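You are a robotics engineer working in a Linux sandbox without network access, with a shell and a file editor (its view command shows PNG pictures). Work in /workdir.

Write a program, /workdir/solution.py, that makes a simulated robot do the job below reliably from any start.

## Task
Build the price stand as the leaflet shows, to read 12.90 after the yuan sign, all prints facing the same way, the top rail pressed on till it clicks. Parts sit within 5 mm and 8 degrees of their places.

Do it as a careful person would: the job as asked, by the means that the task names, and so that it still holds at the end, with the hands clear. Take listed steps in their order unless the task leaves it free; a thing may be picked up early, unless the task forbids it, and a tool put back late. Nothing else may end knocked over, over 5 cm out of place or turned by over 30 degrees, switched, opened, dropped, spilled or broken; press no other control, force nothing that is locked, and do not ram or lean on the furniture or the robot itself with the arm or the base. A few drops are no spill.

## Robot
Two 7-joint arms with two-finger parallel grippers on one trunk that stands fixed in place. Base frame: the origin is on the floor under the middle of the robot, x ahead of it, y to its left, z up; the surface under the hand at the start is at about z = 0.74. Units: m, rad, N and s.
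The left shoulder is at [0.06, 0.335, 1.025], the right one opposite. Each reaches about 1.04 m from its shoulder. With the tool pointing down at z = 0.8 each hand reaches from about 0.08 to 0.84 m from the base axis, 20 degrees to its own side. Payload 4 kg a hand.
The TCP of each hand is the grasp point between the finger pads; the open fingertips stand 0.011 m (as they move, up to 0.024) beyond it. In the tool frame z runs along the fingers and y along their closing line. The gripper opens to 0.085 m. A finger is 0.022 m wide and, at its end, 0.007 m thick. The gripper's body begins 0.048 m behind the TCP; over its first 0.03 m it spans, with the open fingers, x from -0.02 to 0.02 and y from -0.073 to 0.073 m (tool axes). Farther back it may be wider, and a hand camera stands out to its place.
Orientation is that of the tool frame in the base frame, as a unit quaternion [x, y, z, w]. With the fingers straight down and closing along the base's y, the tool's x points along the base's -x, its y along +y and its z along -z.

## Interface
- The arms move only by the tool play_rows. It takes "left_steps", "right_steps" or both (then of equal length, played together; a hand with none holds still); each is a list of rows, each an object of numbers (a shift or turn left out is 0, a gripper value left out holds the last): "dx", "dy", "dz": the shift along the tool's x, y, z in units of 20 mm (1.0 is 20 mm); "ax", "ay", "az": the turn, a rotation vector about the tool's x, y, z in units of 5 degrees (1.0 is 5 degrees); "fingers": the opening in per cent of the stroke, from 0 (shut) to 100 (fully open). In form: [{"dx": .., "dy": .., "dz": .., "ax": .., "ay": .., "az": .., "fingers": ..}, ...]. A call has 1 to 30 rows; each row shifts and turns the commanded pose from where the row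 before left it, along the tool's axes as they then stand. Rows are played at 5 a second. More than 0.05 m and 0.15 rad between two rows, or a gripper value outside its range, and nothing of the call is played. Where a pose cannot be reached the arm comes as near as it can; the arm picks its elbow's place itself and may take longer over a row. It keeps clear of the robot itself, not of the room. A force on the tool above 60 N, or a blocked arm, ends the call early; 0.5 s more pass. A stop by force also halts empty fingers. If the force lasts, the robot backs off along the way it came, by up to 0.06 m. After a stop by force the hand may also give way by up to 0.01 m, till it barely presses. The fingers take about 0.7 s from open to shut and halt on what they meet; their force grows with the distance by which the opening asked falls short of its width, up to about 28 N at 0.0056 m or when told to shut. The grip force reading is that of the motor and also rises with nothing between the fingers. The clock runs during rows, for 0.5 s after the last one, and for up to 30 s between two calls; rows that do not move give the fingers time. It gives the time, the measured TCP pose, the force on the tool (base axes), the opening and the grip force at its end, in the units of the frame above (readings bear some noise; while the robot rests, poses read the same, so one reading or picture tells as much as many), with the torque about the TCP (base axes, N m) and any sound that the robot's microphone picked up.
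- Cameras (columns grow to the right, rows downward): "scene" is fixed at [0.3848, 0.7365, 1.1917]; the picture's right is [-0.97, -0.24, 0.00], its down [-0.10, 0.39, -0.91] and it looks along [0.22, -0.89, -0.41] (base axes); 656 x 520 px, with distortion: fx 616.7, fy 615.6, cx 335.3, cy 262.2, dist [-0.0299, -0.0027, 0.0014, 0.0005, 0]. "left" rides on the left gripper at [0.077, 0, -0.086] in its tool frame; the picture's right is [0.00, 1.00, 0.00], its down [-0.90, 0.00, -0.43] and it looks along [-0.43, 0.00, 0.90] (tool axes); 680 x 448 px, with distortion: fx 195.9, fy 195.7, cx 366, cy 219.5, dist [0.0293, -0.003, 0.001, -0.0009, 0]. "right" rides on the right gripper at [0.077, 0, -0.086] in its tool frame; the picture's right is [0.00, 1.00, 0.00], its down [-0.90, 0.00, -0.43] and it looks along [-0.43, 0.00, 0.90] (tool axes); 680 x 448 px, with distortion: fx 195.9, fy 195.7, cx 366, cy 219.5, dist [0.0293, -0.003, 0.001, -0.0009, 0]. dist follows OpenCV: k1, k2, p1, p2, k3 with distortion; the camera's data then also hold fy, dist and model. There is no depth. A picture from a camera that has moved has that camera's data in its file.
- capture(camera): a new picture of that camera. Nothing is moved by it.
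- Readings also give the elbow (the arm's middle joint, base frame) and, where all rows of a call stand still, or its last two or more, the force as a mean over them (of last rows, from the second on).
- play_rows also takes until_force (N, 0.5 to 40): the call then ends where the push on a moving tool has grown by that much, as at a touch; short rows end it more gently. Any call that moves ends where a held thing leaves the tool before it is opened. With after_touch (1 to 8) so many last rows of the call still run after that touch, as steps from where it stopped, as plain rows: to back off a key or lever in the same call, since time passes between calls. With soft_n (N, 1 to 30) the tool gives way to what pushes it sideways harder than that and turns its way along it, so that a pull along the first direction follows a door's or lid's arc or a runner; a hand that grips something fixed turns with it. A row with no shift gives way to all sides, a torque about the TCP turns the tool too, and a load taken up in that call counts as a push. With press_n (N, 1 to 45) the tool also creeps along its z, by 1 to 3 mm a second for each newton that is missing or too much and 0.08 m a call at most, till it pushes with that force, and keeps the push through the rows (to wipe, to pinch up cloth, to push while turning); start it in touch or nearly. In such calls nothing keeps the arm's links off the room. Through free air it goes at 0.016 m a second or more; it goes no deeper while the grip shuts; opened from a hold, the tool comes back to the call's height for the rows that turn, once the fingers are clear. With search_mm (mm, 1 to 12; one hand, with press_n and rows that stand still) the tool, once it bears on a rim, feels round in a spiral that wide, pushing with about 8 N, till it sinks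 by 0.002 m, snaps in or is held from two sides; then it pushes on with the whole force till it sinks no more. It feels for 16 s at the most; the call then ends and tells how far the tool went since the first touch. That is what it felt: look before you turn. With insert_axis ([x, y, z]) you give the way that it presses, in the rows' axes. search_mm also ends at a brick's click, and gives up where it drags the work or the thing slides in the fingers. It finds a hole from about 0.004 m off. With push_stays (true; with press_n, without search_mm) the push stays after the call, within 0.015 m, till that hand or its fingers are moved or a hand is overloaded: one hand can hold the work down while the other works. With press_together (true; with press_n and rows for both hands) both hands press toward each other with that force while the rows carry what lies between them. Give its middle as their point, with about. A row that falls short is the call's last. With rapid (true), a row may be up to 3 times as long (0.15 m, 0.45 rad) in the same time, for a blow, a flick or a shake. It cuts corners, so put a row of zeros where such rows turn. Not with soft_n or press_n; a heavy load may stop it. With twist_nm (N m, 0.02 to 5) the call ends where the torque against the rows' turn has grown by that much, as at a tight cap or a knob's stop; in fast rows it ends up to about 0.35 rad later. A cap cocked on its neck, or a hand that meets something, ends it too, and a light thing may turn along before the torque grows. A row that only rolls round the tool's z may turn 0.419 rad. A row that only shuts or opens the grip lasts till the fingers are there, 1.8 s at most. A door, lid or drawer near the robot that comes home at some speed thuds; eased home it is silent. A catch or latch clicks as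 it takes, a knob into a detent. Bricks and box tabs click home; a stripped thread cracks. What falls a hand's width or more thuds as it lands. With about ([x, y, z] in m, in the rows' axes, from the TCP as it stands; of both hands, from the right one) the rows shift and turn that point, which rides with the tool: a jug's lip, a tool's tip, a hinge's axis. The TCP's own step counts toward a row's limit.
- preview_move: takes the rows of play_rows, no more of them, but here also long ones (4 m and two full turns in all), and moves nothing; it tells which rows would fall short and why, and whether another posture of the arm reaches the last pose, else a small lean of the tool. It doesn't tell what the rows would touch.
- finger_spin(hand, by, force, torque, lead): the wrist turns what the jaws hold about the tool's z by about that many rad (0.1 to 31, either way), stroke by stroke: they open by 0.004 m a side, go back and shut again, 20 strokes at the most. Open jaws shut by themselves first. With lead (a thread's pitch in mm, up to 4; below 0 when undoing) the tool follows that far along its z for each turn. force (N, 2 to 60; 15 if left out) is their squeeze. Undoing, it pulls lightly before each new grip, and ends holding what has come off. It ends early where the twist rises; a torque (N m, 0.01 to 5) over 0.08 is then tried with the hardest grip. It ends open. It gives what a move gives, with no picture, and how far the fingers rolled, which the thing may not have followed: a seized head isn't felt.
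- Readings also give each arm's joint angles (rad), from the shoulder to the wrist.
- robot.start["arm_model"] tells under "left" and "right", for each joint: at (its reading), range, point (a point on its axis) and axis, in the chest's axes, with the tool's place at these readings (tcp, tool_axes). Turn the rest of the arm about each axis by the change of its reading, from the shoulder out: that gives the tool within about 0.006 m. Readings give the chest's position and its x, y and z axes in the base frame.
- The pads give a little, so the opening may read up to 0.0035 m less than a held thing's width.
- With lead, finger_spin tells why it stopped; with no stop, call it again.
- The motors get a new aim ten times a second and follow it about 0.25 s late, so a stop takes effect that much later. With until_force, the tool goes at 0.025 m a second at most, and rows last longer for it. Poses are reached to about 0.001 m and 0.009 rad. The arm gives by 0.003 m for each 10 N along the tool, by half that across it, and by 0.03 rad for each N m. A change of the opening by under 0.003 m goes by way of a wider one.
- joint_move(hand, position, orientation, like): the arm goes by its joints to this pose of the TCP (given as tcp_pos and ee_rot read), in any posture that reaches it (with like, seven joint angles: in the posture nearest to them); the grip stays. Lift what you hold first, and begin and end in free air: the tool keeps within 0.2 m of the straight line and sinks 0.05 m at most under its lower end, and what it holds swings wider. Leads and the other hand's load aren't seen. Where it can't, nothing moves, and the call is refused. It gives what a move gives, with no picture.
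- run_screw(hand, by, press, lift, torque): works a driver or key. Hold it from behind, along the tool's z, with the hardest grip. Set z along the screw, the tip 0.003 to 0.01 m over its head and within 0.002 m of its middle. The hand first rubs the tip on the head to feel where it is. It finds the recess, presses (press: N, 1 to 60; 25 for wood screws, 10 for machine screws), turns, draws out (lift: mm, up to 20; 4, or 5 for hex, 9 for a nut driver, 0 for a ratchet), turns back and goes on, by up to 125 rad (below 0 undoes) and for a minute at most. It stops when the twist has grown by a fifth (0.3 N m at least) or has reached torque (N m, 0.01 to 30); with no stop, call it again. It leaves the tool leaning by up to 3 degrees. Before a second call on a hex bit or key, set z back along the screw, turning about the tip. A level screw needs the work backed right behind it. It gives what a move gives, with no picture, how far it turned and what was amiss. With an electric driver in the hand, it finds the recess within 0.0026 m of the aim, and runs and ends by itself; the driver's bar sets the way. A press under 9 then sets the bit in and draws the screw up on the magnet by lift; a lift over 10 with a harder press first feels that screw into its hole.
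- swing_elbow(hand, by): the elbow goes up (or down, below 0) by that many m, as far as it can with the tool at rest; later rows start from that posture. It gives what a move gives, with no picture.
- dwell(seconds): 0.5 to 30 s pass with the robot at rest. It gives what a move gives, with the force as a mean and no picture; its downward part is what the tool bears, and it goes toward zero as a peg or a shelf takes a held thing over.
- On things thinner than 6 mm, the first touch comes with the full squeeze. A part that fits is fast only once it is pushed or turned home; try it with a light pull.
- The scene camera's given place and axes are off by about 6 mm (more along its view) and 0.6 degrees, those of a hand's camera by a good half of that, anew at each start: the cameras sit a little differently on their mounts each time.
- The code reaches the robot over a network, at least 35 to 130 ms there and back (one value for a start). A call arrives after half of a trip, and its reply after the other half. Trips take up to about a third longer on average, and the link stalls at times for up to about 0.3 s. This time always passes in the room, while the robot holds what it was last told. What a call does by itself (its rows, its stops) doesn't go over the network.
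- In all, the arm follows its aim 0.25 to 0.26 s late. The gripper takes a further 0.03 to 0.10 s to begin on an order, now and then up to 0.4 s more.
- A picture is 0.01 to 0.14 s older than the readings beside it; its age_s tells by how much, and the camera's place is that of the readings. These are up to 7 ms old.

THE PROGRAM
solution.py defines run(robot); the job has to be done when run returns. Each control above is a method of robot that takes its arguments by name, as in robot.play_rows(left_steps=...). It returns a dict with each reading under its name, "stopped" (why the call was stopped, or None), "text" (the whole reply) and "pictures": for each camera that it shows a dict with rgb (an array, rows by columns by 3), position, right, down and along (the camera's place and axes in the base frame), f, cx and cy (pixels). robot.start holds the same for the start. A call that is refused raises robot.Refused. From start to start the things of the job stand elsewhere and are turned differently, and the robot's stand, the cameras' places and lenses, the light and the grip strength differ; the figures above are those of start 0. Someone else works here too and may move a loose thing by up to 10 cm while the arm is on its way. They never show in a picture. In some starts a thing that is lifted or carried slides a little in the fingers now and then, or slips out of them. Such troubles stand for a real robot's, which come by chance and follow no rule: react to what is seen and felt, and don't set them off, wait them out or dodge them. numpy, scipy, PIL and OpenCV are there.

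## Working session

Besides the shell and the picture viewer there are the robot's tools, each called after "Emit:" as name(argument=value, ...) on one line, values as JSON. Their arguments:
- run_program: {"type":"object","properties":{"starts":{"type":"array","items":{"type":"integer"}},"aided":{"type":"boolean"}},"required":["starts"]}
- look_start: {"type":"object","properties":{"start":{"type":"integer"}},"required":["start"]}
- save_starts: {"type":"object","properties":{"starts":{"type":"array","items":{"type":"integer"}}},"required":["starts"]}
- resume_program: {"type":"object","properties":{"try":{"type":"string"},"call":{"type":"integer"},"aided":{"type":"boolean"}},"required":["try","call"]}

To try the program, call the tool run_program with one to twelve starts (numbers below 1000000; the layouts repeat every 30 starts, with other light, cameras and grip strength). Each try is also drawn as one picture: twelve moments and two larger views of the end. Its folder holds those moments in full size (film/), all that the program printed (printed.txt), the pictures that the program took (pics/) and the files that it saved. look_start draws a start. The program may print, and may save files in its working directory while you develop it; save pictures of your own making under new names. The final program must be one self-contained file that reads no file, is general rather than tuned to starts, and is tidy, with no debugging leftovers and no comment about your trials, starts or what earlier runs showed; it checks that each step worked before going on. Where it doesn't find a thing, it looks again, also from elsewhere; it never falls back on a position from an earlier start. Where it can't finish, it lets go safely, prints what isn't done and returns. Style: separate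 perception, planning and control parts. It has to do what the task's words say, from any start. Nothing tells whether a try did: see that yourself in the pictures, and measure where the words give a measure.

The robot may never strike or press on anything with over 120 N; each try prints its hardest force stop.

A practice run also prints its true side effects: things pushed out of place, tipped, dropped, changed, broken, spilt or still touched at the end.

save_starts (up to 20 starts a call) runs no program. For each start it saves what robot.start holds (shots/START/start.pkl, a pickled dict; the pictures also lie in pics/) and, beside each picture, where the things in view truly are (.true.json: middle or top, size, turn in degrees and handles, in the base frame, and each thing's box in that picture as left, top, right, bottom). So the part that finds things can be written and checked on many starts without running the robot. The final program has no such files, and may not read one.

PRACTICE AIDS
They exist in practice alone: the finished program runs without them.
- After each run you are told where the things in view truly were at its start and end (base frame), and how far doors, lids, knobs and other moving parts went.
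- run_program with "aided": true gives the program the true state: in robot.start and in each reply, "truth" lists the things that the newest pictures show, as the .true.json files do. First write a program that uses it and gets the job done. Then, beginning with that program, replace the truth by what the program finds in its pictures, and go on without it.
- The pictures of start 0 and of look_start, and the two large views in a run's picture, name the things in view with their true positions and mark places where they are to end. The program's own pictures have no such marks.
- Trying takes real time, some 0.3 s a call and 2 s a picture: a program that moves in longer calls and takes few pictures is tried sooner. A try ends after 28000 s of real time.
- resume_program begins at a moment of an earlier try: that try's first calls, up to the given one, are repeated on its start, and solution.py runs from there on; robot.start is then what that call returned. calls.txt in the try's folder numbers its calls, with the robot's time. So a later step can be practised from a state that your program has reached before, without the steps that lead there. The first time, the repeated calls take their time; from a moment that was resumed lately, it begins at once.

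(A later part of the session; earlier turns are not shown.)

```bash
cd /workdir && cat src/6_job.py
```

```text
# ======================================================================================
# The job
# ======================================================================================

STEPS = ("foot", *SEATS)
PRICE_TILES = [name for name in STEPS if name in TILES]


class Scout:
    """Takes the cameras to where they are needed, and keeps the scene true to what they see."""

    def __init__(self, rig):
        self.rig, self.scene, self.arms = rig, rig.scene, rig.arms
        self.posts = {}  # for each hand, from where it last watched the stand

    def survey(self, second_round):
        """Views of the whole table by both hands, as far as they can get to their poses."""
        views = []
        for side, arm in self.arms.items():
            arm.other.park()
            for pose in survey_poses(side, second_round):
                with suppress(Setback):
                    if not arm.hand.load and arm.go(pose, STROKE):
                        views += self.rig.look(arm)
        return views

    def look_round(self, target, distance, count, but=()):
        """Views of a point from several sides, by the nearer hand as far as it can."""
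        free = [arm for arm in self.arms.values() if not arm.hand.load]
        free.sort(key=lambda arm: norm(arm.pose[:3, 3] - target) - 2 * SIDE[arm.side] * target[1])
        views = []
        for arm in [arm for arm in free for _ in range(count)]:
            merit = fresh_angle(views, target)
            with suppress(Setback):
                arm.go_first(viewpoints(self.scene, arm.hand, target, distance, merit, but), opening=0)
                views += self.rig.look(arm)
            if len(views) == count:
                break
        return views

    def find_everything(self):
        scene, views = self.scene, self.survey(False)
        for attempt in range(3):
            missing = take_stock(scene, views)
            for arm in self.arms.values():
                arm.update()
            if not missing:
                return
            views += self.survey(True) if attempt == 0 else []
            for name in [name for name in missing if name in scene.poses][:3]:
                views += self.look_round(scene.middle(name), 0.2, 2, but=[name])
        raise Setback(f"not found: {', '.join(missing)}")

    def find_again(self, name):
        """Looks for a part that fell or was moved: near its last place, then everywhere."""
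        scene, kind, last = self.scene, KINDS[name], self.scene.lost[name]
        for arm in self.arms.values():
            if arm.hand.load:
                arm.park()
        near = np.r_[carry(last, kind.body.middle)[:2], TABLE + 0.03]
        area = np.repeat(near[:2], 2) + [-0.3, 0.3, -0.3, 0.3]
        usual = [last] + ([scene.seat(name)] if is_in_turn(scene, name) else [])
        usual += [scene.fixtures[f"holder of {name}"][1]] if name in HOLDERS else []
        views, tried = [], []
        for attempt in range(3):
            views += self.survey(attempt == 2) if attempt else self.look_round(near, 0.27, 3)
            found = locate(scene, views, name, usual, TABLE_AREA if attempt else area)
            for pose, share in found[:2]:
                middle = carry(pose, kind.body.middle)
                if share > 0.25 and all(norm(middle - other) > 0.01 for other in tried):
                    tried.append(middle)
                    if self.study(name, pose):
                        return
        raise Setback(f"the {name} isn't to be seen")

    def find_lost(self):
        for name in sorted(self.scene.lost, key=list(KINDS).index):
            self.find_again(name)

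    def study(self, name, rough):
        """Looks closely at where a part seems to be. Says whether it is there."""
        scene, kind = self.scene, KINDS[name]
        before = (scene.lost | scene.poses)[name]
        scene.move(name, rough)
        middle = scene.middle(name)
        views = self.look_round(middle, 0.14 + 0.7 * kind.body.radius, 3, but=[name])
        scene.forget(name)
        area = np.repeat(middle[:2], 2) + [-0.08, 0.08, -0.08, 0.08]
        for pose, _ in locate(scene, views, name, [rough], area)[:1]:
            if (same := unmoved(scene, views, name, pose)) is not None:
                pose, lead = same, np.inf
            else:
                pose, lead = right_way_round(scene, views, name, pose, before, kind.trust)
            seen = support(scene, views, name, pose) > 0.5
            if seen and not is_one_sided(scene, views, name, pose):
                scene.move(name, pose)
                scene.leads[name] = lead
                return True
        scene.move(name, before)
        scene.forget(name)
        return False

    def confirm(self, views, name, loose, anew=False):
        """Refits a part at rest; if it has moved, it counts as lost."""
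        scene, before = self.scene, self.scene.poses[name]
        guess = slid(scene, views, name, before) if anew else before
        pose, share = best_fit(scene, views, name, [guess], loose)
        distance, angle = gap(pose, before)
        if share < SURE and name in scene.seated[1:] and not is_gone(scene, views, name, before):
            return
        if share < SURE or distance > 5 * MM or angle > 6:
            scene.forget(name)
            raise Setback(f"the {name} isn't where it was")
        scene.move(name, pose)

    def check_seat(self, views, name):
        """Finds where a part has come to rest that was left in its seat."""
        scene = self.scene
        seat = scene.nearest_seat(name, scene.poses[name])
        guesses = [scene.poses[name], *leanings(name, seat)]
        pose, share = best_fit(scene, views, name, guesses, SEATED)
        if share < SURE:
            scene.forget(name)
            raise Setback(f"the {name} isn't to be seen in its seat")
        scene.move(name, pose)

    def inspect(self):
        """Looks round the finished stand. Gives the parts that are seen not to be in place."""
        scene, amiss = self.scene, []
        views = self.look_round(scene.middle("cassette"), 0.25, 3, but=KINDS)
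        for name in STEPS:
            loose = resting_slack(name, EYE) if name == "foot" else SEATED
            guesses = leanings(name, scene.poses[name])
            scene.move(name, best_fit(scene, views, name, guesses, loose)[0])
            gone = is_gone(scene, views, name, scene.poses[name])
            if gone or (name in SEATS and scene.seating(name) == "out"):
                amiss.append(name)
        return amiss

    def watch_stand(self, arm):
        """Puts a hand where its camera sees the stand while the other works on it."""
        post = inv(self.scene.poses["foot"]) @ arm.pose
        if arm.side not in self.posts or gap(post, self.posts[arm.side])[0] > 0.015:
            arm.go_first(watch_posts(self.scene, arm.hand), opening=0)
            self.posts[arm.side] = inv(self.scene.poses["foot"]) @ arm.pose

    def show(self, arm):
        """Shows the held part's hidden face to the other camera, to see which way up it is."""
        scene, hand, name = self.scene, arm.hand, arm.hand.load
        arm.go_first(showings(scene, hand))
        facing = 8 * arm.pose[:3, 2]
        poses = viewpoints(scene, arm.other.hand, scene.middle(name), 0.19, lambda ways: ways @ facing, [name])
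        arm.other.go_first(poses, opening=0)
        views = self.rig.look(arm, arm.other)
        measure_load(scene, views, hand)
        pose, trust = scene.poses[name], KINDS[name].trust + scene.leads[name]
        pose, scene.leads[name] = right_way_round(scene, views, name, pose, pose, trust)
        hand.grip = replace(hand.grip, pose=inv(pose) @ arm.pose)
        arm.update()
        arm.other.park()


class Builder:
    """Goes through the leaflet's steps."""

    def __init__(self, robot):
        self.scene = Scene()
        self.rig = Rig(robot, self.scene)
        self.scout = Scout(self.rig)
        self.arms = self.rig.arms
        self.tamps = dict.fromkeys(SEATS, 0)
        self.misses = {name: [] for name in KINDS}  # tool poses at which a grip has failed
        self.dragged = {name: [] for name in KINDS}  # directions in which a part was drawn
        self.pulls = 0

    # ---- Handling ----

    def holder_of(self, name):
        return next((arm for arm in self.arms.values() if arm.hand.load == name), None)

    def is_latched(self, name):
        return name == "top rail" and self.rig.heard_click

    def take_hold(self, name, extra=lambda tool: 0.0):
        """Grips a part at rest, if it can be in another way than those that have failed. Gives
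        the arm that holds it and the grasp."""
        scene, misses = self.scene, self.misses[name]

        def doubt(tool):
            return extra(tool) + sum(norm(tool - miss) < 0.5 for miss in misses)

        for number, grasp in zip(range(8), grasps(scene, name, doubt)):
            arm, tool = self.arms[grasp.side], grasp.tool(scene.poses[name])
            seats = is_in_turn(scene, name) and seat_options(scene, arm.side, name, grasp.grip)
            if seats and number == 0:
                self.scout.watch_stand(arm.other)
            else:
                arm.other.park()
            if arm.go_past(tool @ shift(z=-grasp.approach), grasp.opening):
                break
        else:
            misses.append(EYE)
            scene.forget(name)
            raise Setback(f"there is no free grip on the {name}")
        try:
            loose = 0.3 * resting_slack(name, scene.poses[name])
            self.scout.confirm(self.rig.look(arm), name, loose, anew=True)
            arm.close_on(name, grasp)
        except Setback:
            misses.append(tool)
            scene.forget(name)
            raise
        misses.clear()
        return arm, grasp

    def pick_up(self, name):
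        arm, grasp = self.take_hold(name)
        if grasp.approach > 1.2 * APPROACH:
            arm.back_off(grasp.approach, step=0.008)
        else:
            arm.lift(30 * MM)
        return arm

    def drag(self, name):
        """Draws a part that can't be gripped into the open. Says whether there was a way."""
        scene = self.scene
        for side, tool, way, back in itertools.islice(drags(scene, name, self.dragged[name]), 6):
            arm = self.arms[side]
            arm.other.park()
            if arm.go_past(tool @ shift(z=-back), opening=0):
                self.misses[name].clear()
                self.dragged[name].append(unit(way))
                scene.move(name, shift(*way) @ scene.poses[name])
                scene.forget(name)
                if not arm.follow([tool @ shift(z=-15 * MM)], until_force=3):
                    arm.follow([tool @ shift(z=5 * MM)], step=0.002, until_force=2)
                    arm.wipe(4, way)
                arm.back_off(back)
                return True
        return False

    def set_down(self, arm, zones):
        """Puts the held part on the open table."""
        name, stands = arm.hand.load, can_stand(self.scene, arm.hand.load)
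        arm.other.park()
        places = free_places(self.scene, arm.hand, zones)
        tool = arm.go_first(places, lambda tool: shift(z=HOVER) @ tool)
        arm.follow([shift(z=-4 * MM) @ tool], step=0.002, until_force=3)
        arm.let_go()
        if not stands:
            self.scene.forget(name)

    def hand_over(self, giver):
        """Passes a part held by its edges to the other hand, which takes it by the top."""
        scene, name, taker = self.scene, giver.hand.load, giver.other
        taker.park()
        if not scene.is_oriented(name):
            self.scout.show(giver)
        _, grasp = giver.go_first(meetings(scene, giver.hand), lambda meeting: meeting[0])
        waits = [grasp.tool(scene.poses[name]) @ shift(z=-back) for back in (0.08, 0.1, 0.12)]
        if not any(taker.go(wait, grasp.opening) for wait in waits):
            raise Setback("the hands can't meet", taker)
        measure_load(scene, self.rig.look(giver, taker), giver.hand)
        taker.follow([grasp.tool(scene.poses[name]) @ shift(z=-APPROACH)], step=0.015)
        measure_load(scene, self.rig.look(giver, taker), giver.hand)
        taker.close_on(name, grasp)
        giver.let_go(8 * MM)
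        giver.back_off(30 * MM)
        giver.park()

    def line_up(self, arm):
        """Brings the held part just over its seat, by both cameras. Gives the seat's turn."""
        scene, hand, name = self.scene, arm.hand, arm.hand.load
        twins = [twin for _, twin in seat_options(scene, arm.side, name, hand.grip)]
        twin = arm.go_first(twins, lambda twin: over_seat(scene, hand, twin, HOVER))
        self.scout.watch_stand(arm.other)
        for attempt in range(4):
            views = self.rig.look(arm, arm.other)
            self.scout.confirm(views, "foot", slack(2, 2, 0.5, 0.05, 0.05, 1), anew=attempt == 0)
            if SEATS[name][0] != "foot":
                self.scout.confirm(views, SEATS[name][0], slack(0.5, 0.5, 0.5, 0.5, 0.3, 1))
            measure_load(scene, views, hand, anew=attempt == 0)
            goal = over_seat(scene, hand, twin, 5 * MM)
            error, angle = (arm.pose - goal)[:3, 3], gap(arm.pose, goal)[1]
            if angle > 7 or norm(error[:2]) > 15 * MM:
                raise Setback(f"the {name} has shifted in the fingers")
            if norm(error[:2]) < 0.8 * MM and abs(error[2]) < 3 * MM and angle < 1:
                break
            arm.settle(goal)
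        return twin

    def insert(self, arm):
        """Pushes the held part into its seat and lets go of it."""
        scene, hand, name = self.scene, arm.hand, arm.hand.load
        kind, twin = KINDS[name], self.line_up(arm)
        mouth = over_seat(scene, hand, twin, 0)
        if arm.follow([shift(z=-5 * MM) @ mouth], step=0.002, until_force=4):
            arm.press(5, 6, soft_n=2)
        if arm.pose[2, 3] > mouth[2, 3] - 3 * MM:
            arm.press(kind.push, 5, search_mm=4)
        arm.press(kind.push, int(8 + 300 * kind.depth), soft_n=2)
        if scene.seating(name) != "home":
            measure_load(scene, self.rig.look(arm, arm.other), hand)
        if scene.seating(name) == "out" and not self.is_latched(name):
            arm.lift(15 * MM)
            raise Setback(f"the {name} didn't go in")
        arm.let_go()
        self.scout.check_seat(self.rig.look(arm, arm.other), name)

    def tamp(self, name):
        """Presses a part that stands in its seat home with the shut fingertips."""
        scene, kind = self.scene, KINDS[name]
        self.tamps[name] += 1
        side, tool = tamping_pose(scene, name)
        arm = self.arms[side]
        self.scout.watch_stand(arm.other)
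        arm.go_first([shift(z=0.02) @ tool], opening=0)
        arm.settle(shift(z=4 * MM) @ tool)
        arm.follow([shift(z=-3 * MM) @ tool], step=0.002, until_force=3)
        arm.press(kind.push * (1 + self.tamps[name] / 2), 15, soft_n=2)
        arm.back_off(APPROACH)
        self.scout.check_seat(self.rig.look(arm, arm.other), name)

    # ---- Steps ----

    def place_foot(self):
        """Works toward a free foot where both hands can build on it. Says whether it is so."""
        scene = self.scene
        way = pull_to_site(scene) if self.pulls < 3 and "pole" not in scene.seated else np.zeros(3)
        zones = building_zones(scene.poses["foot"], way)
        arm = self.holder_of("top rail")
        if "cassette" not in scene.seated and (arm or room([scene.body("top rail")], zones) < 5 * MM):
            self.set_down(arm or self.pick_up("top rail"), zones)
        elif way.any():
            arm, _ = self.take_hold("foot", lambda tool: -2 * abs(tool[:3, 1] @ unit(way)))
            self.pulls += 1
            centred = np.array([np.clip(way[0], -abs(way[1]), abs(way[1])), way[1], 0])
            foot, stops = scene.poses["foot"], [shift(*step) @ arm.pose for step in (centred, way)]
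            arm.follow(stops, step=0.005, until_force=28)
            arm.let_go(20 * MM)
            drawn, scene.poses["foot"] = stood("foot", scene.poses["foot"]), foot
            if not self.scout.study("foot", drawn):
                raise Setback("the foot isn't where it was drawn to")
        else:
            return True
        return False

    def fit_part(self, name):
        """Takes a part one stage nearer to its seat. Says whether it is seated."""
        scene, arm = self.scene, self.holder_of(name)
        if arm is None:
            state = scene.seating(name)
            silent = name == "top rail" and not self.is_latched(name)
            if state != "out" and (state == "high" or silent) and self.tamps[name] < 2:
                self.tamp(name)
                return False
            if state == "home" or self.is_latched(name):
                return True
            if is_upright(scene.poses[name]) and not scene.is_oriented(name):
                if not self.scout.study(name, scene.poses[name]):
                    raise Setback(f"the {name} isn't where it was")
            awkward = len(self.misses[name]) > 2 or not any(grasps(scene, name))
            if awkward and self.drag(name):
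                return False
            arm, self.tamps[name] = self.pick_up(name), 0
        hopeful = arm.hand.setbacks < 4
        if hopeful and seat_options(scene, arm.side, name, arm.hand.grip):
            self.insert(arm)
        elif hopeful and not can_stand(scene, name) and any(meetings(scene, arm.hand)):
            self.hand_over(arm)
        else:
            self.set_down(arm, building_zones(scene.poses["foot"], np.zeros(3)))
        return False

    def do_step(self, name):
        """Works on one of the leaflet's steps until it is done."""
        scene, reasons = self.scene, ["too many tries"]
        for _ in range(24):
            try:
                self.scout.find_lost()
                if self.place_foot() and (name == "foot" or self.fit_part(name)):
                    scene.seated.append(name)
                    scene.move(name, scene.poses[name])
                    return
            except Setback as setback:
                self.recover(setback)
                reasons.append(str(setback))
                if reasons[-5:] == 5 * reasons[-1:]:
                    break
        raise Setback(f"{name}: {reasons[-1]}")

    def recover(self, setback):
        """Lets things come to rest after a setback, and frees an arm that is stuck."""
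        for hand in self.scene.hands.values():
            hand.setbacks += 1
        with suppress(Setback):
            self.rig.call("dwell", seconds=1)
            if setback.stuck:
                setback.stuck.free_itself()

    def set_price(self):
        """Puts the tiles in. One that is out of reach waits till the others have made room."""
        for name in PRICE_TILES:
            try:
                self.do_step(name)
            except Setback:
                if self.holder_of(name):
                    raise
                self.scout.find_lost()
        for name in [name for name in PRICE_TILES if name not in self.scene.seated]:
            self.misses[name].clear()
            self.do_step(name)

    def build(self):
        for arm in self.arms.values():
            arm.home()
        self.scout.find_everything()
        for name in ("foot", "name plate", "pole", "cassette"):
            self.do_step(name)
        self.set_price()
        self.rig.heard_click = False
        for name in ("top rail", "star"):
            self.do_step(name)
        for name in self.scout.inspect():
            self.scene.seated.remove(name)
            if name not in CARDS:
                raise Setback(f"the {name} has left its seat")
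            self.scene.forget(name)
            self.do_step(name)
        if not self.is_latched("top rail"):
            raise Setback("the top rail wasn't heard to click")

    def stand_down(self):
        """Puts down what is still held and takes the hands away."""
        for arm in self.arms.values():
            with suppress(Setback):
                if arm.hand.load:
                    self.set_down(arm, [])
            with suppress(Setback):
                arm.park()


def run(robot):
    builder = Builder(robot)
    try:
        builder.build()
        print("The price stand is built.")
    except Setback as setback:
        left = [name for name in STEPS if name not in builder.scene.seated]
        print(f"Stopped ({setback}). Not done: {', '.join(left) or 'the last check'}.")
    finally:
        builder.stand_down()
```

```bash
cd /workdir && sed -n '/^def measure_load/,$p' /tmp/src_024/3_perception.py; grep -h "^.*load " runs/024_start42[0-3]/log.txt | head -70; cat dev/hooks.py | head -80
```

```text
def measure_load(scene, views, hand, anew=True):
    """Finds how a held part now sits between the fingers; anew, also if it has slid or swung
    far. Gives the fit's support."""
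    name, axes = hand.load, abs(hand.grip.pose[:3, :3])
    loose = (slack(2, 0.3, 3, 0.5, 1.5, 0.7).reshape(2, 3) @ axes.T).ravel()
    down, last = -hand.pose[2, :3] * [1, 0, 1], inv(hand.grip.pose)
    moves, expected = [EYE], hand.pose @ last
    if anew:
        moves += [shift(*down * depth * MM) for depth in (-12, -6, 6, 12, 19)]
        moves += [about(15 * MM * Z, turn("y", angle)) for angle in (-30, -18, -8, 8, 18, 30)]
        last = inv(hand.pose) @ slid(scene, views, name, expected)

    def merit(pose):
        distance, angle = gap(pose, expected)
        return surplus(scene, views, name, pose) - min(distance / (2 * MM), 3) - min(angle / 2, 4)

    fits = ranked_fits(scene, views, name, hand.pose @ np.array(moves) @ last, loose)
    pose, share = max(fits, key=lambda pair: merit(pair[0]))
    if share > SURE:
        scene.poses[name] = pose
        hand.grip = replace(hand.grip, pose=inv(pose) @ hand.pose)
    return share


 221.1      load name plate [29, 30] sup 0.64 slid (-0.7 -0.1 0.2|0.3 -0.4 0.2)  off seat (0.3 0.7 33.3|0.4 -0.7 0.0)
 224.7      load name plate [31, 32] sup 0.77 slid (0.4 -0.2 1.1|0.2 0.1 -0.2)  off seat (0.4 -0.5 14.5|0.1 -0.2 -0.0)
 245.2      load pole [36, 37] sup 0.73 slid (-0.8 0.0 1.2|-0.1 0.1 0.1)  off seat (1.0 0.7 60.0|-0.3 -0.4 -0.3)
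 249.1      load pole [38, 39] sup 0.66 slid (0.2 -0.2 0.6|0.0 -0.1 0.1)  off seat (-0.6 0.4 39.0|0.2 0.1 0.3)
 275.5      load cassette [43, 44] sup 0.84 slid (0.9 -0.3 0.8|-0.0 0.4 -0.1)  off seat (1.0 1.4 54.9|0.2 0.4 0.4)
 283.2      load cassette [45, 46] sup 0.77 slid (-0.4 0.4 -0.6|-0.3 -0.0 -0.3)  off seat (0.6 0.2 33.7|-0.2 -0.3 -0.5)
 318.4      load tile yuan [50, 51] sup 0.71 slid (0.8 0.1 2.6|-0.2 0.2 0.2)  off seat (-0.8 0.2 70.3|0.3 -0.0 0.3)
 323.6      load tile yuan [52, 53] sup 0.72 slid (-0.3 0.1 -0.3|-0.0 0.3 0.2)  off seat (0.1 0.3 47.0|-0.3 0.1 -0.1)
 353.6      load tile 1 [57, 58] sup 0.72 slid (0.9 0.1 2.5|-0.2 0.3 0.1)  off seat (3.0 -0.7 70.3|-0.4 1.4 0.2)
 361.7      load tile 1 [59, 60] sup 0.73 slid (-0.4 0.1 -0.2|-0.2 -0.1 -0.2)  off seat (0.6 0.3 48.0|0.2 -0.4 -0.1)
 387.4      load tile 2 [64, 65] sup 0.72 slid (1.3 0.1 1.8|-0.4 -0.1 -0.3)  off seat (0.9 0.0 68.4|0.1 0.3 -0.2)
 394.8      load tile 2 [66, 67] sup 0.74 slid (0.0 0.1 0.1|-0.3 -0.3 -0.1)  off seat (0.2 0.8 46.8|-0.4 -0.0 0.1)
 398.9      load tile 2 [68, 69] sup 0.73 slid (0.0 0.1 -0.0|-0.2 -0.3 -0.1)  off seat (0.2 -0.1 46.9|-0.1 -0.2 -0.0)
 422.0      load tile 9 [73, 74] sup 0.67 slid (1.7 0.2 1.6|-0.3 -0.3 -0.3)  off seat (1.8 0.6 68.8|-0.3 -0.4 -0.2)
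 427.0      load tile 9 [75, 76] sup 0.68 slid (0.4 0.2 -0.2|-0.3 -0.3 -0.1)  off seat (0.2 0.9 46.9|-0.4 -0.1 0.1)
 428.0      load tile 9 [77, 78] sup 0.68 slid (0.1 -0.0 0.1|-0.4 -0.6 -0.1)  off seat (0.6 -0.9 46.5|-0.8 -0.7 0.1)
 429.2      load tile 9 [79, 80] sup 0.68 slid (0.4 -0.0 -0.1|0.0 -0.1 -0.0)  off seat (0.2 -0.0 46.6|0.3 -0.1 -0.4)
 452.3      load tile 0 [84, 85] sup 0.62 slid (2.1 0.1 -0.4|-0.2 -0.0 -0.1)  off seat (1.0 -0.8 67.3|-0.3 -0.8 -0.3)
 456.8      load tile 0 [86, 87] sup 0.54 slid (-0.6 0.1 0.2|-0.2 -0.5 -0.2)  off seat (-0.3 -0.3 47.1|0.1 -0.6 -0.3)
 458.9      load tile 0 [88, 89] sup 0.58 slid (0.1 0.2 0.0|-0.4 -0.2 -0.2)  off seat (-0.1 0.2 46.8|-0.3 -0.3 -0.1)
 490.4      load top rail [93, 94] sup 0.92 slid (0.0 0.4 0.7|1.2 -0.1 -0.1)  off seat (1.8 -0.6 31.9|0.9 0.5 -0.4)
 496.1      load top rail [95, 96] sup 0.91 slid (-0.6 0.2 -0.3|0.9 -0.1 0.0)  off seat (-0.2 0.1 12.6|0.9 0.2 0.0)
 529.0      load star [100, 101] sup 0.87 slid (1.0 0.1 1.1|-0.4 0.4 0.6)  off seat (-0.0 -0.0 39.9|-1.0 0.7 0.5)
 534.8      load star [102, 103] sup 0.87 slid (-0.8 0.1 0.1|-0.0 -0.0 0.0)  off seat (-0.1 0.3 16.5|-0.2 -0.2 -0.2)
 137.1      load name plate [15, 16] sup 0.91 slid (-0.5 -0.3 0.3|0.4 0.1 -0.3)  off seat (-0.7 -1.0 34.5|0.4 0.5 -0.5)
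 141.9      load name plate [17, 18] sup 0.90 slid (-0.5 0.4 -0.5|-0.0 0.2 0.2)  off seat (0.2 -0.5 13.4|-0.1 0.3 -0.0)
 168.5      load pole [22, 23] sup 0.56 slid (9.7 0.3 -1.4|-1.1 -10.6 -0.1)  off seat (11.7 0.8 57.3|-0.7 -11.2 -0.0)
 174.5      load pole [24, 25] sup 0.59 slid (1.3 0.1 -2.4|-0.4 -0.1 -0.1)  off seat (1.8 0.2 57.1|-0.6 -0.1 -0.4)
 188.1      load pole [26, 27] sup 0.54 slid (3.7 -0.3 0.4|-0.0 -2.1 -0.1)  off seat (2.7 -0.8 60.5|-0.1 -2.5 -0.0)
 195.6      load pole [28, 29] sup 0.43 slid (-1.9 -0.2 0.0|0.3 3.3 0.1)  off seat (-1.0 -0.7 37.2|0.4 2.8 0.2)
 200.7      load pole [30, 31] sup 0.41 slid (0.0 0.0 -1.9|0.1 0.9 -0.0)  off seat (1.3 0.7 35.4|0.1 0.9 0.1)
 203.7      load pole [32, 33] sup 0.48 slid (-1.6 -0.1 -3.0|0.0 2.1 0.0)  off seat (-1.9 -0.2 35.9|-0.1 2.1 0.1)
 156.8      load name plate [16, 17] sup 0.75 slid (2.0 -0.3 -3.0|0.3 0.8 0.2)  off seat (2.3 -0.5 28.0|0.5 0.8 0.3)
 161.5      load name plate [18, 19] sup 0.77 slid (0.5 -0.1 -0.6|0.2 0.2 -0.3)  off seat (0.4 0.2 13.3|0.3 0.3 -0.4)
 189.5      load pole [23, 24] sup 0.72 slid (-1.6 -0.1 3.0|0.1 0.2 0.1)  off seat (-3.1 0.1 61.7|0.0 0.5 0.3)
 192.6      load pole [25, 26] sup 0.68 slid (-0.1 -0.1 0.1|-0.0 0.1 0.0)  off seat (0.1 -0.5 38.8|-0.1 0.0 0.1)
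 224.8      load cassette [30, 31] sup 0.78 slid (-0.1 -0.4 1.3|-0.5 -0.6 -0.1)  off seat (0.8 1.0 56.1|-0.9 -0.3 -0.2)
 231.8      load cassette [32, 33] sup 0.79 slid (0.1 0.5 0.3|0.1 0.1 -0.1)  off seat (0.2 0.3 32.9|0.2 0.3 -0.3)
 334.0      load tile yuan [44, 45] sup 0.69 slid (-0.1 -0.9 -0.5|-2.1 -0.2 -0.1)  off seat (-3.0 -72.1 -13.7|-40.9 -24.3 83.1)
 336.5      load tile yuan [46, 47] sup 0.75 slid (-0.0 -0.3 -0.2|-0.2 0.1 -0.1)  off seat (-2.7 -72.1 -13.8|-41.0 -24.3 83.0)
 366.9      load tile yuan [48, 49] sup 0.71 slid (0.6 0.1 1.0|-0.0 0.2 -0.2)  off seat (1.0 -0.4 68.8|0.5 -0.2 -0.3)
 371.0      load tile yuan [50, 51] sup 0.63 slid (-0.8 0.1 0.3|-0.5 0.5 -0.2)  off seat (-0.7 -0.4 47.7|-0.3 0.4 0.1)
 398.4      load tile 1 [55, 56] sup 0.76 slid (1.2 -0.2 -0.1|0.9 1.4 -0.6)  off seat (1.9 1.1 68.0|0.9 1.8 -1.3)
 403.9      load tile 1 [57, 58] sup 0.50 slid (-0.4 -0.2 -3.7|-0.2 0.8 -0.1)  off seat (-1.3 0.5 42.8|-0.1 0.8 -0.3)
 407.2      load tile 1 [59, 60] sup 0.61 slid (0.4 -0.4 0.9|-0.0 1.0 -0.4)  off seat (-0.2 -0.8 47.9|-0.2 0.9 -0.4)
 411.4      load tile 1 [61, 62] sup 0.56 slid (-0.5 -0.1 0.2|-0.2 0.9 0.3)  off seat (-0.6 0.4 47.8|0.0 1.0 0.2)
 445.6      load tile 2 [66, 67] sup 0.68 slid (4.0 -0.0 3.1|0.6 1.0 -0.3)  off seat (4.7 0.6 68.5|0.7 1.6 -0.0)
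 449.6      load tile 2 [68, 69] sup 0.61 slid (-0.0 -0.0 0.2|-0.0 0.7 0.1)  off seat (0.5 0.1 46.7|0.1 0.8 0.1)
 451.9      load tile 2 [70, 71] sup 0.65 slid (-0.2 0.0 0.1|0.1 0.4 -0.0)  off seat (-0.5 0.8 47.3|0.2 0.6 0.1)
 508.6      load tile 9 [81, 82] sup 0.70 slid (1.8 -0.1 2.1|0.2 0.3 -0.2)  off seat (2.9 -1.6 70.8|0.3 -0.0 -0.5)
 511.9      load tile 9 [83, 84] sup 0.63 slid (0.2 0.0 0.4|0.0 0.7 -0.1)  off seat (0.1 -0.3 46.8|-0.1 0.9 -0.4)
 517.3      load tile 9 [85, 86] sup 0.72 slid (0.8 -0.3 0.4|0.6 1.1 -0.4)  off seat (0.2 -1.7 47.7|0.4 0.8 -0.3)
 522.6      load tile 9 [87, 88] sup 0.68 slid (-0.4 -0.0 0.5|0.2 0.4 0.0)  off seat (-0.5 -0.3 46.6|0.3 0.3 0.2)
 610.6      load tile 0 [99, 100] sup 0.78 slid (-0.3 -0.4 1.0|-0.1 -0.5 -0.0)  off seat (-103.8 -51.3 -9.6|-43.9 37.1 -106.4)
 612.9      load tile 0 [101, 102] sup 0.80 slid (-0.1 -0.1 -0.1|-0.1 -0.1 -0.1)  off seat (-104.0 -51.1 -9.9|-44.1 37.0 -106.4)
 644.9      load tile 0 [103, 104] sup 0.75 slid (0.6 0.0 1.2|-0.1 0.3 0.6)  off seat (1.9 -2.1 68.4|-0.1 0.5 0.9)
 650.4      load tile 0 [105, 106] sup 0.73 slid (0.1 -0.1 0.9|0.4 -0.4 0.2)  off seat (0.5 0.1 47.8|0.6 -0.4 0.2)
 723.9      load top rail [117, 118] sup 0.90 slid (0.3 -0.3 -0.3|-1.5 -0.0 0.0)  off seat (2.1 1.0 33.3|-1.7 1.0 -0.0)
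 730.7      load top rail [119, 120] sup 0.87 slid (0.1 -0.5 -0.0|-0.4 0.1 -0.1)  off seat (0.6 -0.3 13.2|-0.6 0.1 0.1)
 769.6      load star [124, 125] sup 0.68 slid (0.9 0.0 2.3|0.3 0.0 0.4)  off seat (1.5 2.1 38.4|0.1 0.1 0.4)
 773.6      load star [126, 127] sup 0.82 slid (0.4 0.2 -0.2|-0.2 0.2 0.2)  off seat (-0.4 0.4 17.0|-0.4 0.2 -0.3)
 775.8      load star [128, 129] sup 0.81 slid (0.2 0.1 -0.1|-0.0 -0.1 0.0)  off seat (-0.3 0.3 15.9|0.0 0.1 -0.2)
 159.8      load name plate [16, 17] sup 0.66 slid (4.1 -0.1 1.8|-0.2 -0.1 -0.3)  off seat (5.5 -1.5 35.6|-0.3 -0.1 -0.5)
 167.8      load name plate [18, 19] sup 0.79 slid (0.4 -0.1 -0.4|-0.2 0.0 0.0)  off seat (0.7 -1.2 14.4|-0.3 -0.2 0.4)
 173.1      load name plate [20, 21] sup 0.80 slid (-0.1 -0.1 0.7|-0.1 0.1 0.1)  off seat (1.3 0.2 14.3|0.2 0.2 -0.1)
 176.5      load name plate [22, 23] sup 0.79 slid (-0.3 0.1 -0.2|-0.5 0.1 -0.3)  off seat (-0.4 0.4 13.4|-0.6 0.2 0.0)
 206.9      load pole [27, 28] sup 0.71 slid (0.9 -0.1 -0.8|-0.2 0.5 -0.0)  off seat (2.8 2.8 57.9|-0.3 0.6 -0.1)
 211.4      load pole [29, 30] sup 0.67 slid (-0.6 -0.0 0.9|0.1 0.1 -0.1)  off seat (-0.4 -0.1 40.1|-0.0 -0.0 -0.1)
 235.5      load cassette [34, 35] sup 0.80 slid (1.6 -0.3 1.3|-0.3 0.0 -0.1)  off seat (1.1 1.3 53.1|-0.4 0.2 -0.0)
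 243.2      load cassette [36, 37] sup 0.80 slid (-0.3 0.1 0.4|-0.1 0.2 -0.1)  off seat (-0.4 -0.2 33.1|-0.2 0.1 -0.1)


# ---------------- development logging (not in the final file) ----------------
import warnings; warnings.simplefilter('ignore', UserWarning)
import pickle, time, traceback, copy
np.set_printoptions(suppress=True, linewidth=200, precision=4)
_LOG = open('log.txt', 'w'); _SHOTS = []; _ST = {'d': 0, 'rig': None, 'truth': {}}
_TRUE = {'price stand foot':'foot','square pole':'pole','figure cassette':'cassette','yuan sign tile':'tile yuan','figure one tile':'tile 1','figure two tile':'tile 2','figure nine tile':'tile 9','figure nought tile':'tile 0','sale star':'star','name plate':'name plate','top rail':'top rail','figure five tile':'tile 5','figure seven tile':'tile 7'}
def _log(*a): print('%6.1f' % (_ST['rig'].readings['clock'] if _ST['rig'] else 0), '  ' * _ST['d'], *a, file=_LOG, flush=True)
def _p(p): return '(%.1f %.1f %.1f|%.1f %.1f %.1f)' % tuple(np.r_[p[:3, 3] * 1000, Rotation.from_matrix(p[:3, :3]).as_euler('xyz', degrees=True)])
def _s(a):
    if isinstance(a, np.ndarray): return _p(a) if a.shape == (4, 4) else str(a.round(3)) if a.size < 7 else 'arr'
    if isinstance(a, Arm): return a.side
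    if isinstance(a, Grasp): return 'grasp(%s w%.0f o%.0f %s)' % (a.side, a.grip.width * 1000, a.opening * 1000, _p(a.grip.pose))
    if isinstance(a, (float, np.floating)): return '%.3f' % a
    if isinstance(a, (str, int, bool, np.bool_)): return str(a)
    if isinstance(a, tuple): return ' '.join(map(_s, a))
    return ''
def _terr(n):
    t = _ST['truth'].get(n); sc = _ST['rig'].scene
    if t is None or n not in sc.poses: return ''
    return 'ERR %s %.1f' % (((carry(sc.poses[n], KINDS[n].body.middle) - t['centre']) * 1000).round(1), wrap(heading(sc.poses[n][:3, 0]) - t['yaw']))
def _wrap(cls, name):
    f = getattr(cls, name)
    def g(self, *a, **k):
        _log(name, getattr(self, 'side', ''), *map(_s, a)); _ST['d'] += 1
        try: return f(self, *a, **k)
        except Setback as e:
            if not hasattr(e, 'told'): e.told = 1; _log('SETBACK', e)
            raise
        finally: _ST['d'] -= 1
    setattr(cls, name, g)
for _n in 'take_hold drag set_down hand_over insert tamp do_step stand_down'.split(): _wrap(Builder, _n)
for _n in 'find_again study show survey'.split(): _wrap(Scout, _n)
for _n in 'close_on free_itself'.split(): _wrap(Arm, _n)
_call = Rig.call
def _c(self, control, **k):
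    _ST['rig'] = self
    try: return _call(self, control, **k)
    finally:
        r = self.readings; extra = [l[:130] for l in r['text'].split('\n') if l and not l.startswith(('hardest', 'stops so', 'left_', 'right_', 'chest', 'clock')) and 'changed by as much' not in l and 'joints allow' not in l]
        side = k.get('hand') or ('left' if 'left_steps' in k else 'right'); o = {a: b for a, b in k.items() if a in ('press_n', 'until_force', 'search_mm')}
        if extra or o or control == 'swing_elbow' or k.get(side + '_steps') == [{'fingers': 0.0}]: _log('.', control[:5], side, o, (self.arms[side].pose[:3, 3] * 1000).round(1), r[side + '_gripper_width'], r[side + '_wrist_force'], r[side + '_elbow'] if control == 'swing_elbow' else '', extra)
Rig.call = _c
_look = Rig.look
def _l(self, *arms):
    cap = self.robot.capture; got = []
    class R:
        def __getattr__(s, n): return getattr(rob, n)
        def capture(s, **k):
            r = cap(**k); got.append(r); return r
    rob = self.robot; self.robot = R()
    try: V = _look(self, *arms)
    finally: self.robot = rob
    _ST['truth'] = {}
    for v, r in zip(V, got):
        T = {_TRUE.get(t['name']): t for t in r.get('truth') or []}; _ST['truth'].update(T)
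        pic = dict(r['pictures'][v.side]); v.index = len(_SHOTS)
        _SHOTS.append(dict(side=v.side, picture=pic, hands={s: (self.arms[s].hand.opening, p) for s, (b, p) in v.readings.items()}, truth=T, poses=dict(self.scene.poses), errors=dict(self.scene.errors), seated=list(self.scene.seated), clock=self.readings['clock'], fixtures={n: (b.corners, p) for n, (b, p) in self.scene.fixtures.items()}, grips={s: (h.load, h.grip and (h.grip.pose, h.grip.width, h.grip.pose), h.pose) for s, h in self.scene.hands.items()}))
    return V
Rig.look = _l
_go = Arm.go
def _g(self, goal, opening=None):
    try: ok = _go(self, goal, opening)
    except Setback: _log('go FAILED', self.side, _p(goal), 'at', _p(self.pose), self.read('joint angles')); raise
    _log('go' if ok else 'NO WAY', self.side, (coordinates(goal) * [1000, 1000, 1000, 57.3, 57.3, 57.3]).round(), *(['j67', np.degrees(self.read('joint angles')[5:]).round(), 'ey', self.read('elbow')[1]] if ok else []))
    return ok
Arm.go = _g
_bf = best_fit; _last = []
def best_fit(scene, views, name, guesses, loose):
    r = _bf(scene, views, name, guesses, loose); _last[:] = [r]; return r
_cf = Scout.confirm
def _f(self, views, name, loose, **k):
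    old = self.scene.poses[name]
    try: _cf(self, views, name, loose, **k)
    finally: _log('confirm', name, [v.index for v in views], 'sup %.2f' % _last[0][1], 'moved', _p(inv(old) @ _last[0][0]), _terr(name))
Scout.confirm = _f
_cs = Scout.check_seat
def _f2(self, views, name):
    try: _cs(self, views, name)
```

```bash
cd /workdir && cat src/2_parts.py
```

```text
# ======================================================================================
# The parts and the hands
#
# A part's axes: x to the reader's right, y to the back, z up; the origin is under its middle.
# ======================================================================================

TABLE = 0.74
RACK = TABLE + 6 * MM
STROKE = 85 * MM
SIDE = {"left": 1, "right": -1}
MOUNT = shift(0.077, 0, -0.086) @ turn("y", -25.47) @ turn("z", 90)


def finger_reach(opening):
    """How far the fingertips stand beyond the TCP."""
    return (11 + 13.3 * np.sqrt(max(0.0, 1 - (opening / STROKE) ** 2))) * MM


def hand_body(opening):
    return _hand_body(round(opening / MM))


@lru_cache(None)
def _hand_body(opening):
    half, tip = opening / 2, finger_reach(opening * MM) / MM
    solids = [
        box(-38, 38, -38, 38, -140, -62),
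        box(40, 100, -25, 25, -125, -70),
        box(-60, -38, -15, 15, -150, -100),
        box(-48, 80, -48, 48, -200, -140),
        box(-48, 48, -48, 48, -330, -200),
    ]
    finger = [
        (11, half, half + 7.5, tip - 12, tip),
        (11, half, half + 14, tip - 38, tip - 12),
        (20, half, half + 30, tip - 58, tip - 36),
        (20, min(half, 15), half + 45, tip - 75, tip - 50),
        (20, 15, 64 + half / 4, -100, tip - 75),
    ]
    for (x, y0, y1, z0, z1), side in itertools.product(finger, (1, -1)):
        solids.append(box(-x, x, side * y0, side * y1, z0, z1))
    return Body(solids, spacing=6 * MM)


@dataclass(frozen=True, eq=False)
class Grip:
    pose: np.ndarray  # of the tool, in the part's axes
    width: float
    cost: float
    seats: bool = True  # whether the part can be put in its seat with it
    shallow: bool = False  # whether the fingertips have to go down to what the part lies on


def grips(tips, toward, closing, width, lean=0, cost=0.0, **traits):
    """The two grips with the fingertips at a point of the part (mm), which differ in the
    camera's side. The fingers point toward a direction, leant round the closing axis."""
    z = Rotation.from_rotvec(closing * np.radians(lean)).apply(toward)
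    back = shift(z=-finger_reach(width * MM))
    poses = [frame(np.c_[np.cross(y, z), y, z], np.array(tips) * MM) for y in (closing, -closing)]
    return [Grip(pose @ back, width * MM, cost, **traits) for pose in poses]


def pinches(handle, closings, cost=0.0):
    """Makeshift grips on a box (mm) of a part that lies anyhow: from all sides, at several
    places and with several leans."""
    low, high = np.reshape(handle, (3, 2)).T
    middle, size, found = (low + high) / 2, high - low, []
    for closing, toward in itertools.product(closings, (X, Y, Z, -X, -Y, -Z)):
        along = np.cross(closing, toward)
        if not along.any():
            continue
        deep, scope = size @ abs(toward), max(size @ abs(along) / 2 - 9, 0)
        offsets = np.linspace(-scope, scope, 2 * min(round(scope / 14), 3) + 1) if scope > 7 else [0]
        for offset, lean in itertools.product(offsets, (0, 20, -20, 40, -40)):
            depth = min(deep - 0.7, 19) - 11 * np.sin(np.radians(abs(lean)))
            tips = middle + along * offset + toward * (depth - deep / 2)
            price = cost + 1 + abs(lean) / 25 + abs(offset) / 40
            traits = {"seats": False, "shallow": deep < 8}
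            found += grips(tips, toward, closing, size @ closing, lean, price, **traits)
    return found


class Print:
    """Pen strokes (mm) on a face, whose normal is the -y of its pose."""

    def __init__(self, face, area, strokes, pen, look, contrast):
        x0, x1, z0, z1 = area
        step = pen / 3
        grid = np.mgrid[x0:x1:step, z0:z1:step].reshape(2, -1).T
        away = np.full(len(grid), np.inf)
        for stroke in map(np.array, strokes):
            for a, b in zip(stroke, stroke[1:]):
                share = np.clip((grid - a) @ (b - a) / dot(b - a, b - a), 0, 1)
                away = np.minimum(away, norm(grid - a - share[:, None] * (b - a), axis=1))
        self.ink = contrast * np.clip(1.25 - 1.5 * away / pen, 0, 1)
        self.points = carry(face, np.insert(grid, 1, 0, axis=1) * MM)
        self.normal, self.look = -face[:3, 1], look


def arc(x, z, wide, high, start=0, end=360):
    angles = np.radians(np.linspace(start, end, 13))
    return list(zip(x + wide * np.cos(angles), z + high * np.sin(angles)))


FIGURES = {
    "yuan": [[(-7.5, 12), (0, -1), (7.5, 12)], [(0, -1), (0, -11)]]
    + [[(-6.5, z), (6.5, z)] for z in (-1.2, -6.8)],
    "0": [arc(0, 0, 6.5, 11)],
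    "1": [[(-6, 7), (1.2, 11.5), (1.2, -10.7)], [(-6, -10.7), (7.5, -10.7)]],
    "2": [arc(-3, 5.5, 6.2, 5.5, 165, -35) + [(-9.5, -10.7), (4.5, -10.7)], [(11, -13), (13, -13)]],
    "5": [[(6, 11), (-5.3, 11), (-6, 1)], arc(0, -4, 6.8, 7, 140, -160)],
    "7": [[(-6.5, 11), (7, 11), (0, -1), (-2.5, -11.5)]],
    "9": [arc(0, 4, 6.5, 7), arc(0, 0, 6.8, 11, 20, -145)],
}


def tile_prints(figure):
    """The large figure on a tile's front and the small one on its back."""
    large = FIGURES[figure]
    small = [np.array(stroke) * 0.33 for stroke in large]
    front = shift(0, -2.5 * MM, 31.5 * MM)
    back = shift(0, 2.5 * MM, 31 * MM) @ turn("z", 180)
    return (
        Print(front, (-14, 14.5, -14, 15), large, 4.0, "light", -0.6),
        Print(back, (-13, 13, -14, 14), small, 2.4, "light", -0.2),
    )


def cassette_body():
    solids = [
        box(-12.5, 12.5, -12.5, 12.5, 0, 29),
        box(-98.3, 98.3, -6.3, 7, 29, 36.5),
        box(-98.3, 98.3, 3.3, 7, 36.5, 78.5),
        box(-108.4, -98.3, -6.3, 6.3, 29, 99),
        box(98.3, 108.4, -6.3, 6.3, 29, 99),
    ]
    for x in (-60, -20, 20, 60):
        solids.append(box(x - 5, x + 5, -6.3, -3.3, 36.5, 78.5))
        solids.append(box(x - 1.5, x + 1.5, -3.3, 3.3, 36.5, 78.5))
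    return Body(solids)


def star_body():
    def rim(step, share):
        angle = step * np.pi / 14
        return share * 50 * np.cos(angle), 46 + share * 31 * np.sin(angle)

    points = [[(0, 46), rim(k - 1, 0.82), rim(k, 1), rim(k + 1, 0.82)] for k in range(0, 28, 2)]
    return Body([prism(point, -2, 2) for point in points] + [box(-15, 15, -2, 2, 0, 27)])


FACE_UP = turn("x", -90)


@dataclass(frozen=True, eq=False)
class Kind:
    body: Body
    look: str
    grips: list
    prints: tuple = ()
    twins: tuple = (EYE,)  # turns that leave the part the same
    floors: tuple = (RACK,)  # on which it may stand at first
    bevel: float = 0.5 * MM
    depth: float = 0.0  # how far it goes into its seat
    push: float = 5.0  # the force that seats it
    waist: float = None  # the height of the middle of its bulk, if not that of the whole
    trust: float = 0.0  # that it keeps its left and right, where the print hardly tells
    rests: tuple = (EYE, FACE_UP, turn("y", 90))  # how it may be turned after a fall


def turned_over(height):
    """No turn, and the half turns round each axis through the point at some height."""
    return (EYE, *(about(height * Z, turn(axis, 180)) for axis in "zyx"))


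FOOT_SLOT = [[(-60, -42), (60, -42)]]
FOOT_SOCKET = [[(-5, 12), (-5, 7), (5, 7), (5, 17), (-5, 17), (-5, 12), (5, 12)]]

FOOT = Kind(
    body=Body(
        [
            box(-90, 90, -60, 60, 0, 18),
            box(-14, 14, -2, 26, 18, 52),
            box(-66, 66, -48.5, -35.5, 18, 26),
        ]
    ),
    look="dark",
    grips=[
        grip
        for closing, lean in itertools.product((X, Y), (0, 15, -15, 30, -30))
        for grip in grips((0, 12, 23 + abs(lean) / 6), -Z, closing, 28, lean, abs(lean) / 30)
    ],
    prints=(
        Print(shift(z=24 * MM) @ FACE_UP, (-55, 55, -58, -20), FOOT_SLOT, 10, "dark", 0.1),
        Print(shift(z=52 * MM) @ FACE_UP, (-12, 12.1, 0, 24.1), FOOT_SOCKET, 5, "dark", 0.2),
    ),
    floors=(TABLE,),
    bevel=2.7 * MM,
    trust=1.0,
)
PLATE = Kind(
    body=Body([box(-60, 60, -2, 2, 0, 36)]),
    look="light",
    grips=[grip for x in (0, -25, 25) for grip in grips((x, 0, 15), -Z, Y, 4, cost=abs(x) / 25)]
    + pinches((-60, 60, -2, 2, 0, 36), (Y, Z)),
    prints=(Print(shift(y=-2 * MM), (-54, 54, 10, 28), [[(-47, 18), (-24, 18)]], 16, "red", 0.3),),
    depth=8 * MM,
)
POLE = Kind(
    body=Body([box(-8, 8, -8, 8, 0, 85)]),
    look="light",
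    grips=grips((0, 0, 50), -Z, Y, 16)
    + grips((0, 0, 66), -Z, Y, 16, cost=1)
    + grips((0, -1, 58), -Z, X, 16, lean=45, cost=1)
    + pinches((-8, 8, -8, 8, 0, 85), (X,)),
    twins=tuple(end @ turn("z", 90 * k) for end in turned_over(42.5 * MM)[::2] for k in range(4)),
    depth=34 * MM,
    push=10.0,
    rests=(EYE, FACE_UP),
)
CASSETTE = Kind(
    body=cassette_body(),
    look="red",
    grips=grips((0, 5.2, 46), -Z, Y, 3.7)
    + grips((0, -9, 42), -Z, X, 50, lean=15, cost=1)
    + grips((0, -8, 45), -Z, X, 50, lean=25, cost=1.5)
    + grips((0, 1.5, 52), Y, X, 50, seats=False)
    + pinches((-12.5, 12.5, -12.5, 12.5, 0, 29), (X, Y))
    + pinches((-55, 55, -6.3, 7, 29, 78.5), (Z,), cost=1),
    prints=(
        Print(
            shift(y=-5 * MM),
            (-90, 90, 42, 74),
            [[(x, 36), (x, 80)] for x in (-60, -20, 20, 60)],
            pen=10,
            look="light",
            contrast=0.1,
        ),
    ),
    floors=(RACK + MM,),
    depth=28.5 * MM,
    push=10.0,
    waist=54 * MM,
)
RAIL = Kind(
    body=Body([box(-112, 112, -10, 10, 0, 11.5), box(-19, 19, -5.5, 5.5, 11.5, 24)]),
    look="red",
    grips=grips((0, 0, 2), -Z, Y, 20)
    + grips((0, 1, 17), -Z, X, 38, lean=25, cost=1)
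    + grips((0, 1, 20), -Z, X, 38, lean=45, cost=1.5)
    + pinches((-70, 70, -10, 10, 0, 11.5), (Y, Z)),
    twins=(EYE, turn("z", 180)),
    floors=(TABLE, RACK),
    depth=7.5 * MM,
    push=15.0,
    waist=5.75 * MM,
)
STAR = Kind(
    body=star_body(),
    look="vivid",
    grips=grips((0, 0, 44), -Z, Y, 4)
    + pinches((-15, 15, -2, 2, 0, 16), (X,))
    + pinches((-38, 38, -2, 2, 0, 70), (Y,), cost=0.5),
    prints=(Print(shift(y=-2 * MM), (-48, 49, 12, 76), [arc(0, 46, 31, 19)], 12, "red", 0.6),),
    depth=12 * MM,
    waist=46 * MM,
    rests=(FACE_UP, *(turn("y", roll) for roll in (0, 47, 110, 165, 180))),
)
TILE = Kind(
    body=Body([box(-18, 18, -2.5, 2.5, 0, 62)]),
    look="yellow",
    grips=grips((0, 0, 45), -Z, Y, 5)
    + grips((-2, 0, 48), -Z, Y, 5, lean=20, cost=0.5)
    + grips((2, 0, 48), -Z, Y, 5, lean=-20, cost=0.5)
    + pinches((-18, 18, -2.5, 2.5, 0, 62), (X, Y, Z)),
    depth=42 * MM,
)

PRICE = ("yuan", "1", "2", "9", "0")
TILES = {f"tile {figure}": replace(TILE, prints=tile_prints(figure)) for figure in FIGURES}
TILES["tile 0"] = replace(TILES["tile 0"], trust=2.5)
KINDS = {"foot": FOOT, "name plate": PLATE, "pole": POLE, "cassette": CASSETTE}
KINDS |= {"top rail": RAIL, "star": STAR, **TILES}

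# The leaflet's steps: each part, the part that takes it, and its seat in that part's axes.
SEATS = {
    "name plate": ("foot", shift(0, -42 * MM, 18 * MM)),
    "pole": ("foot", shift(0, 12 * MM, 18 * MM)),
    "cassette": ("pole", shift(z=56.5 * MM)),
    **{
        f"tile {figure}": ("cassette", shift(40 * MM * slot, 0, 36.5 * MM))
        for slot, figure in enumerate(PRICE, -2)
    },
    "top rail": ("cassette", shift(z=91.5 * MM)),
    "star": ("top rail", shift(z=12 * MM)),
}

CARDS = ("name plate", "star")  # they stand loosely in their seats, with nothing on them

# The holders in which parts stand on the racks, in the part's axes.
HOLDERS = {
    "name plate": Body([box(-64, 64, -6, 6, 0, 9)]),
    "pole": Body([box(-12, 12, -12, 12, 0, 26)]),
    "star": Body([box(-19, 19, -6, 6, 0, 13)]),
    **dict.fromkeys(TILES, Body([box(-22, 22, -6.5, 6.5, 0, 13)])),
}


def leaflet_body(right, left):
    """The leaning leaflet, in axes whose y runs along its lower edge."""
    return Body([box(15 * k - 10, 200, right, left, -5, 30 * (k + 1)) for k in range(11)], 10 * MM)


def bench_fixtures(cassette, tiles):
    """The racks and what else stands round them, from where the cassette and tiles stand."""
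    bench = shift(*cassette[:2, 3], TABLE)
    places = np.array([carry(inv(bench), tile[:3, 3]) for tile in tiles]) / MM
    (near, right, _), (far, left, _) = places.min(0), places.max(0)
    shapes = {
        "left rack": [box(-216, 31, -114, 111, -5, 6)],
        "right rack": [box(near - 27, far + 28, right - 46, left + 33, -5, 6)],
        "peg": [box(-8, 8, -8, 8, 0, 34)],
        "neighbours": [box(-200, 400, 180, 700, -5, 6), box(-190, 400, 195, 700, 0, 100)],
        "wall": [box(-700, 500, -1000, -835, -5, 900)],
    }
    return {name: (Body(solids, spacing=10 * MM), bench) for name, solids in shapes.items()}
```

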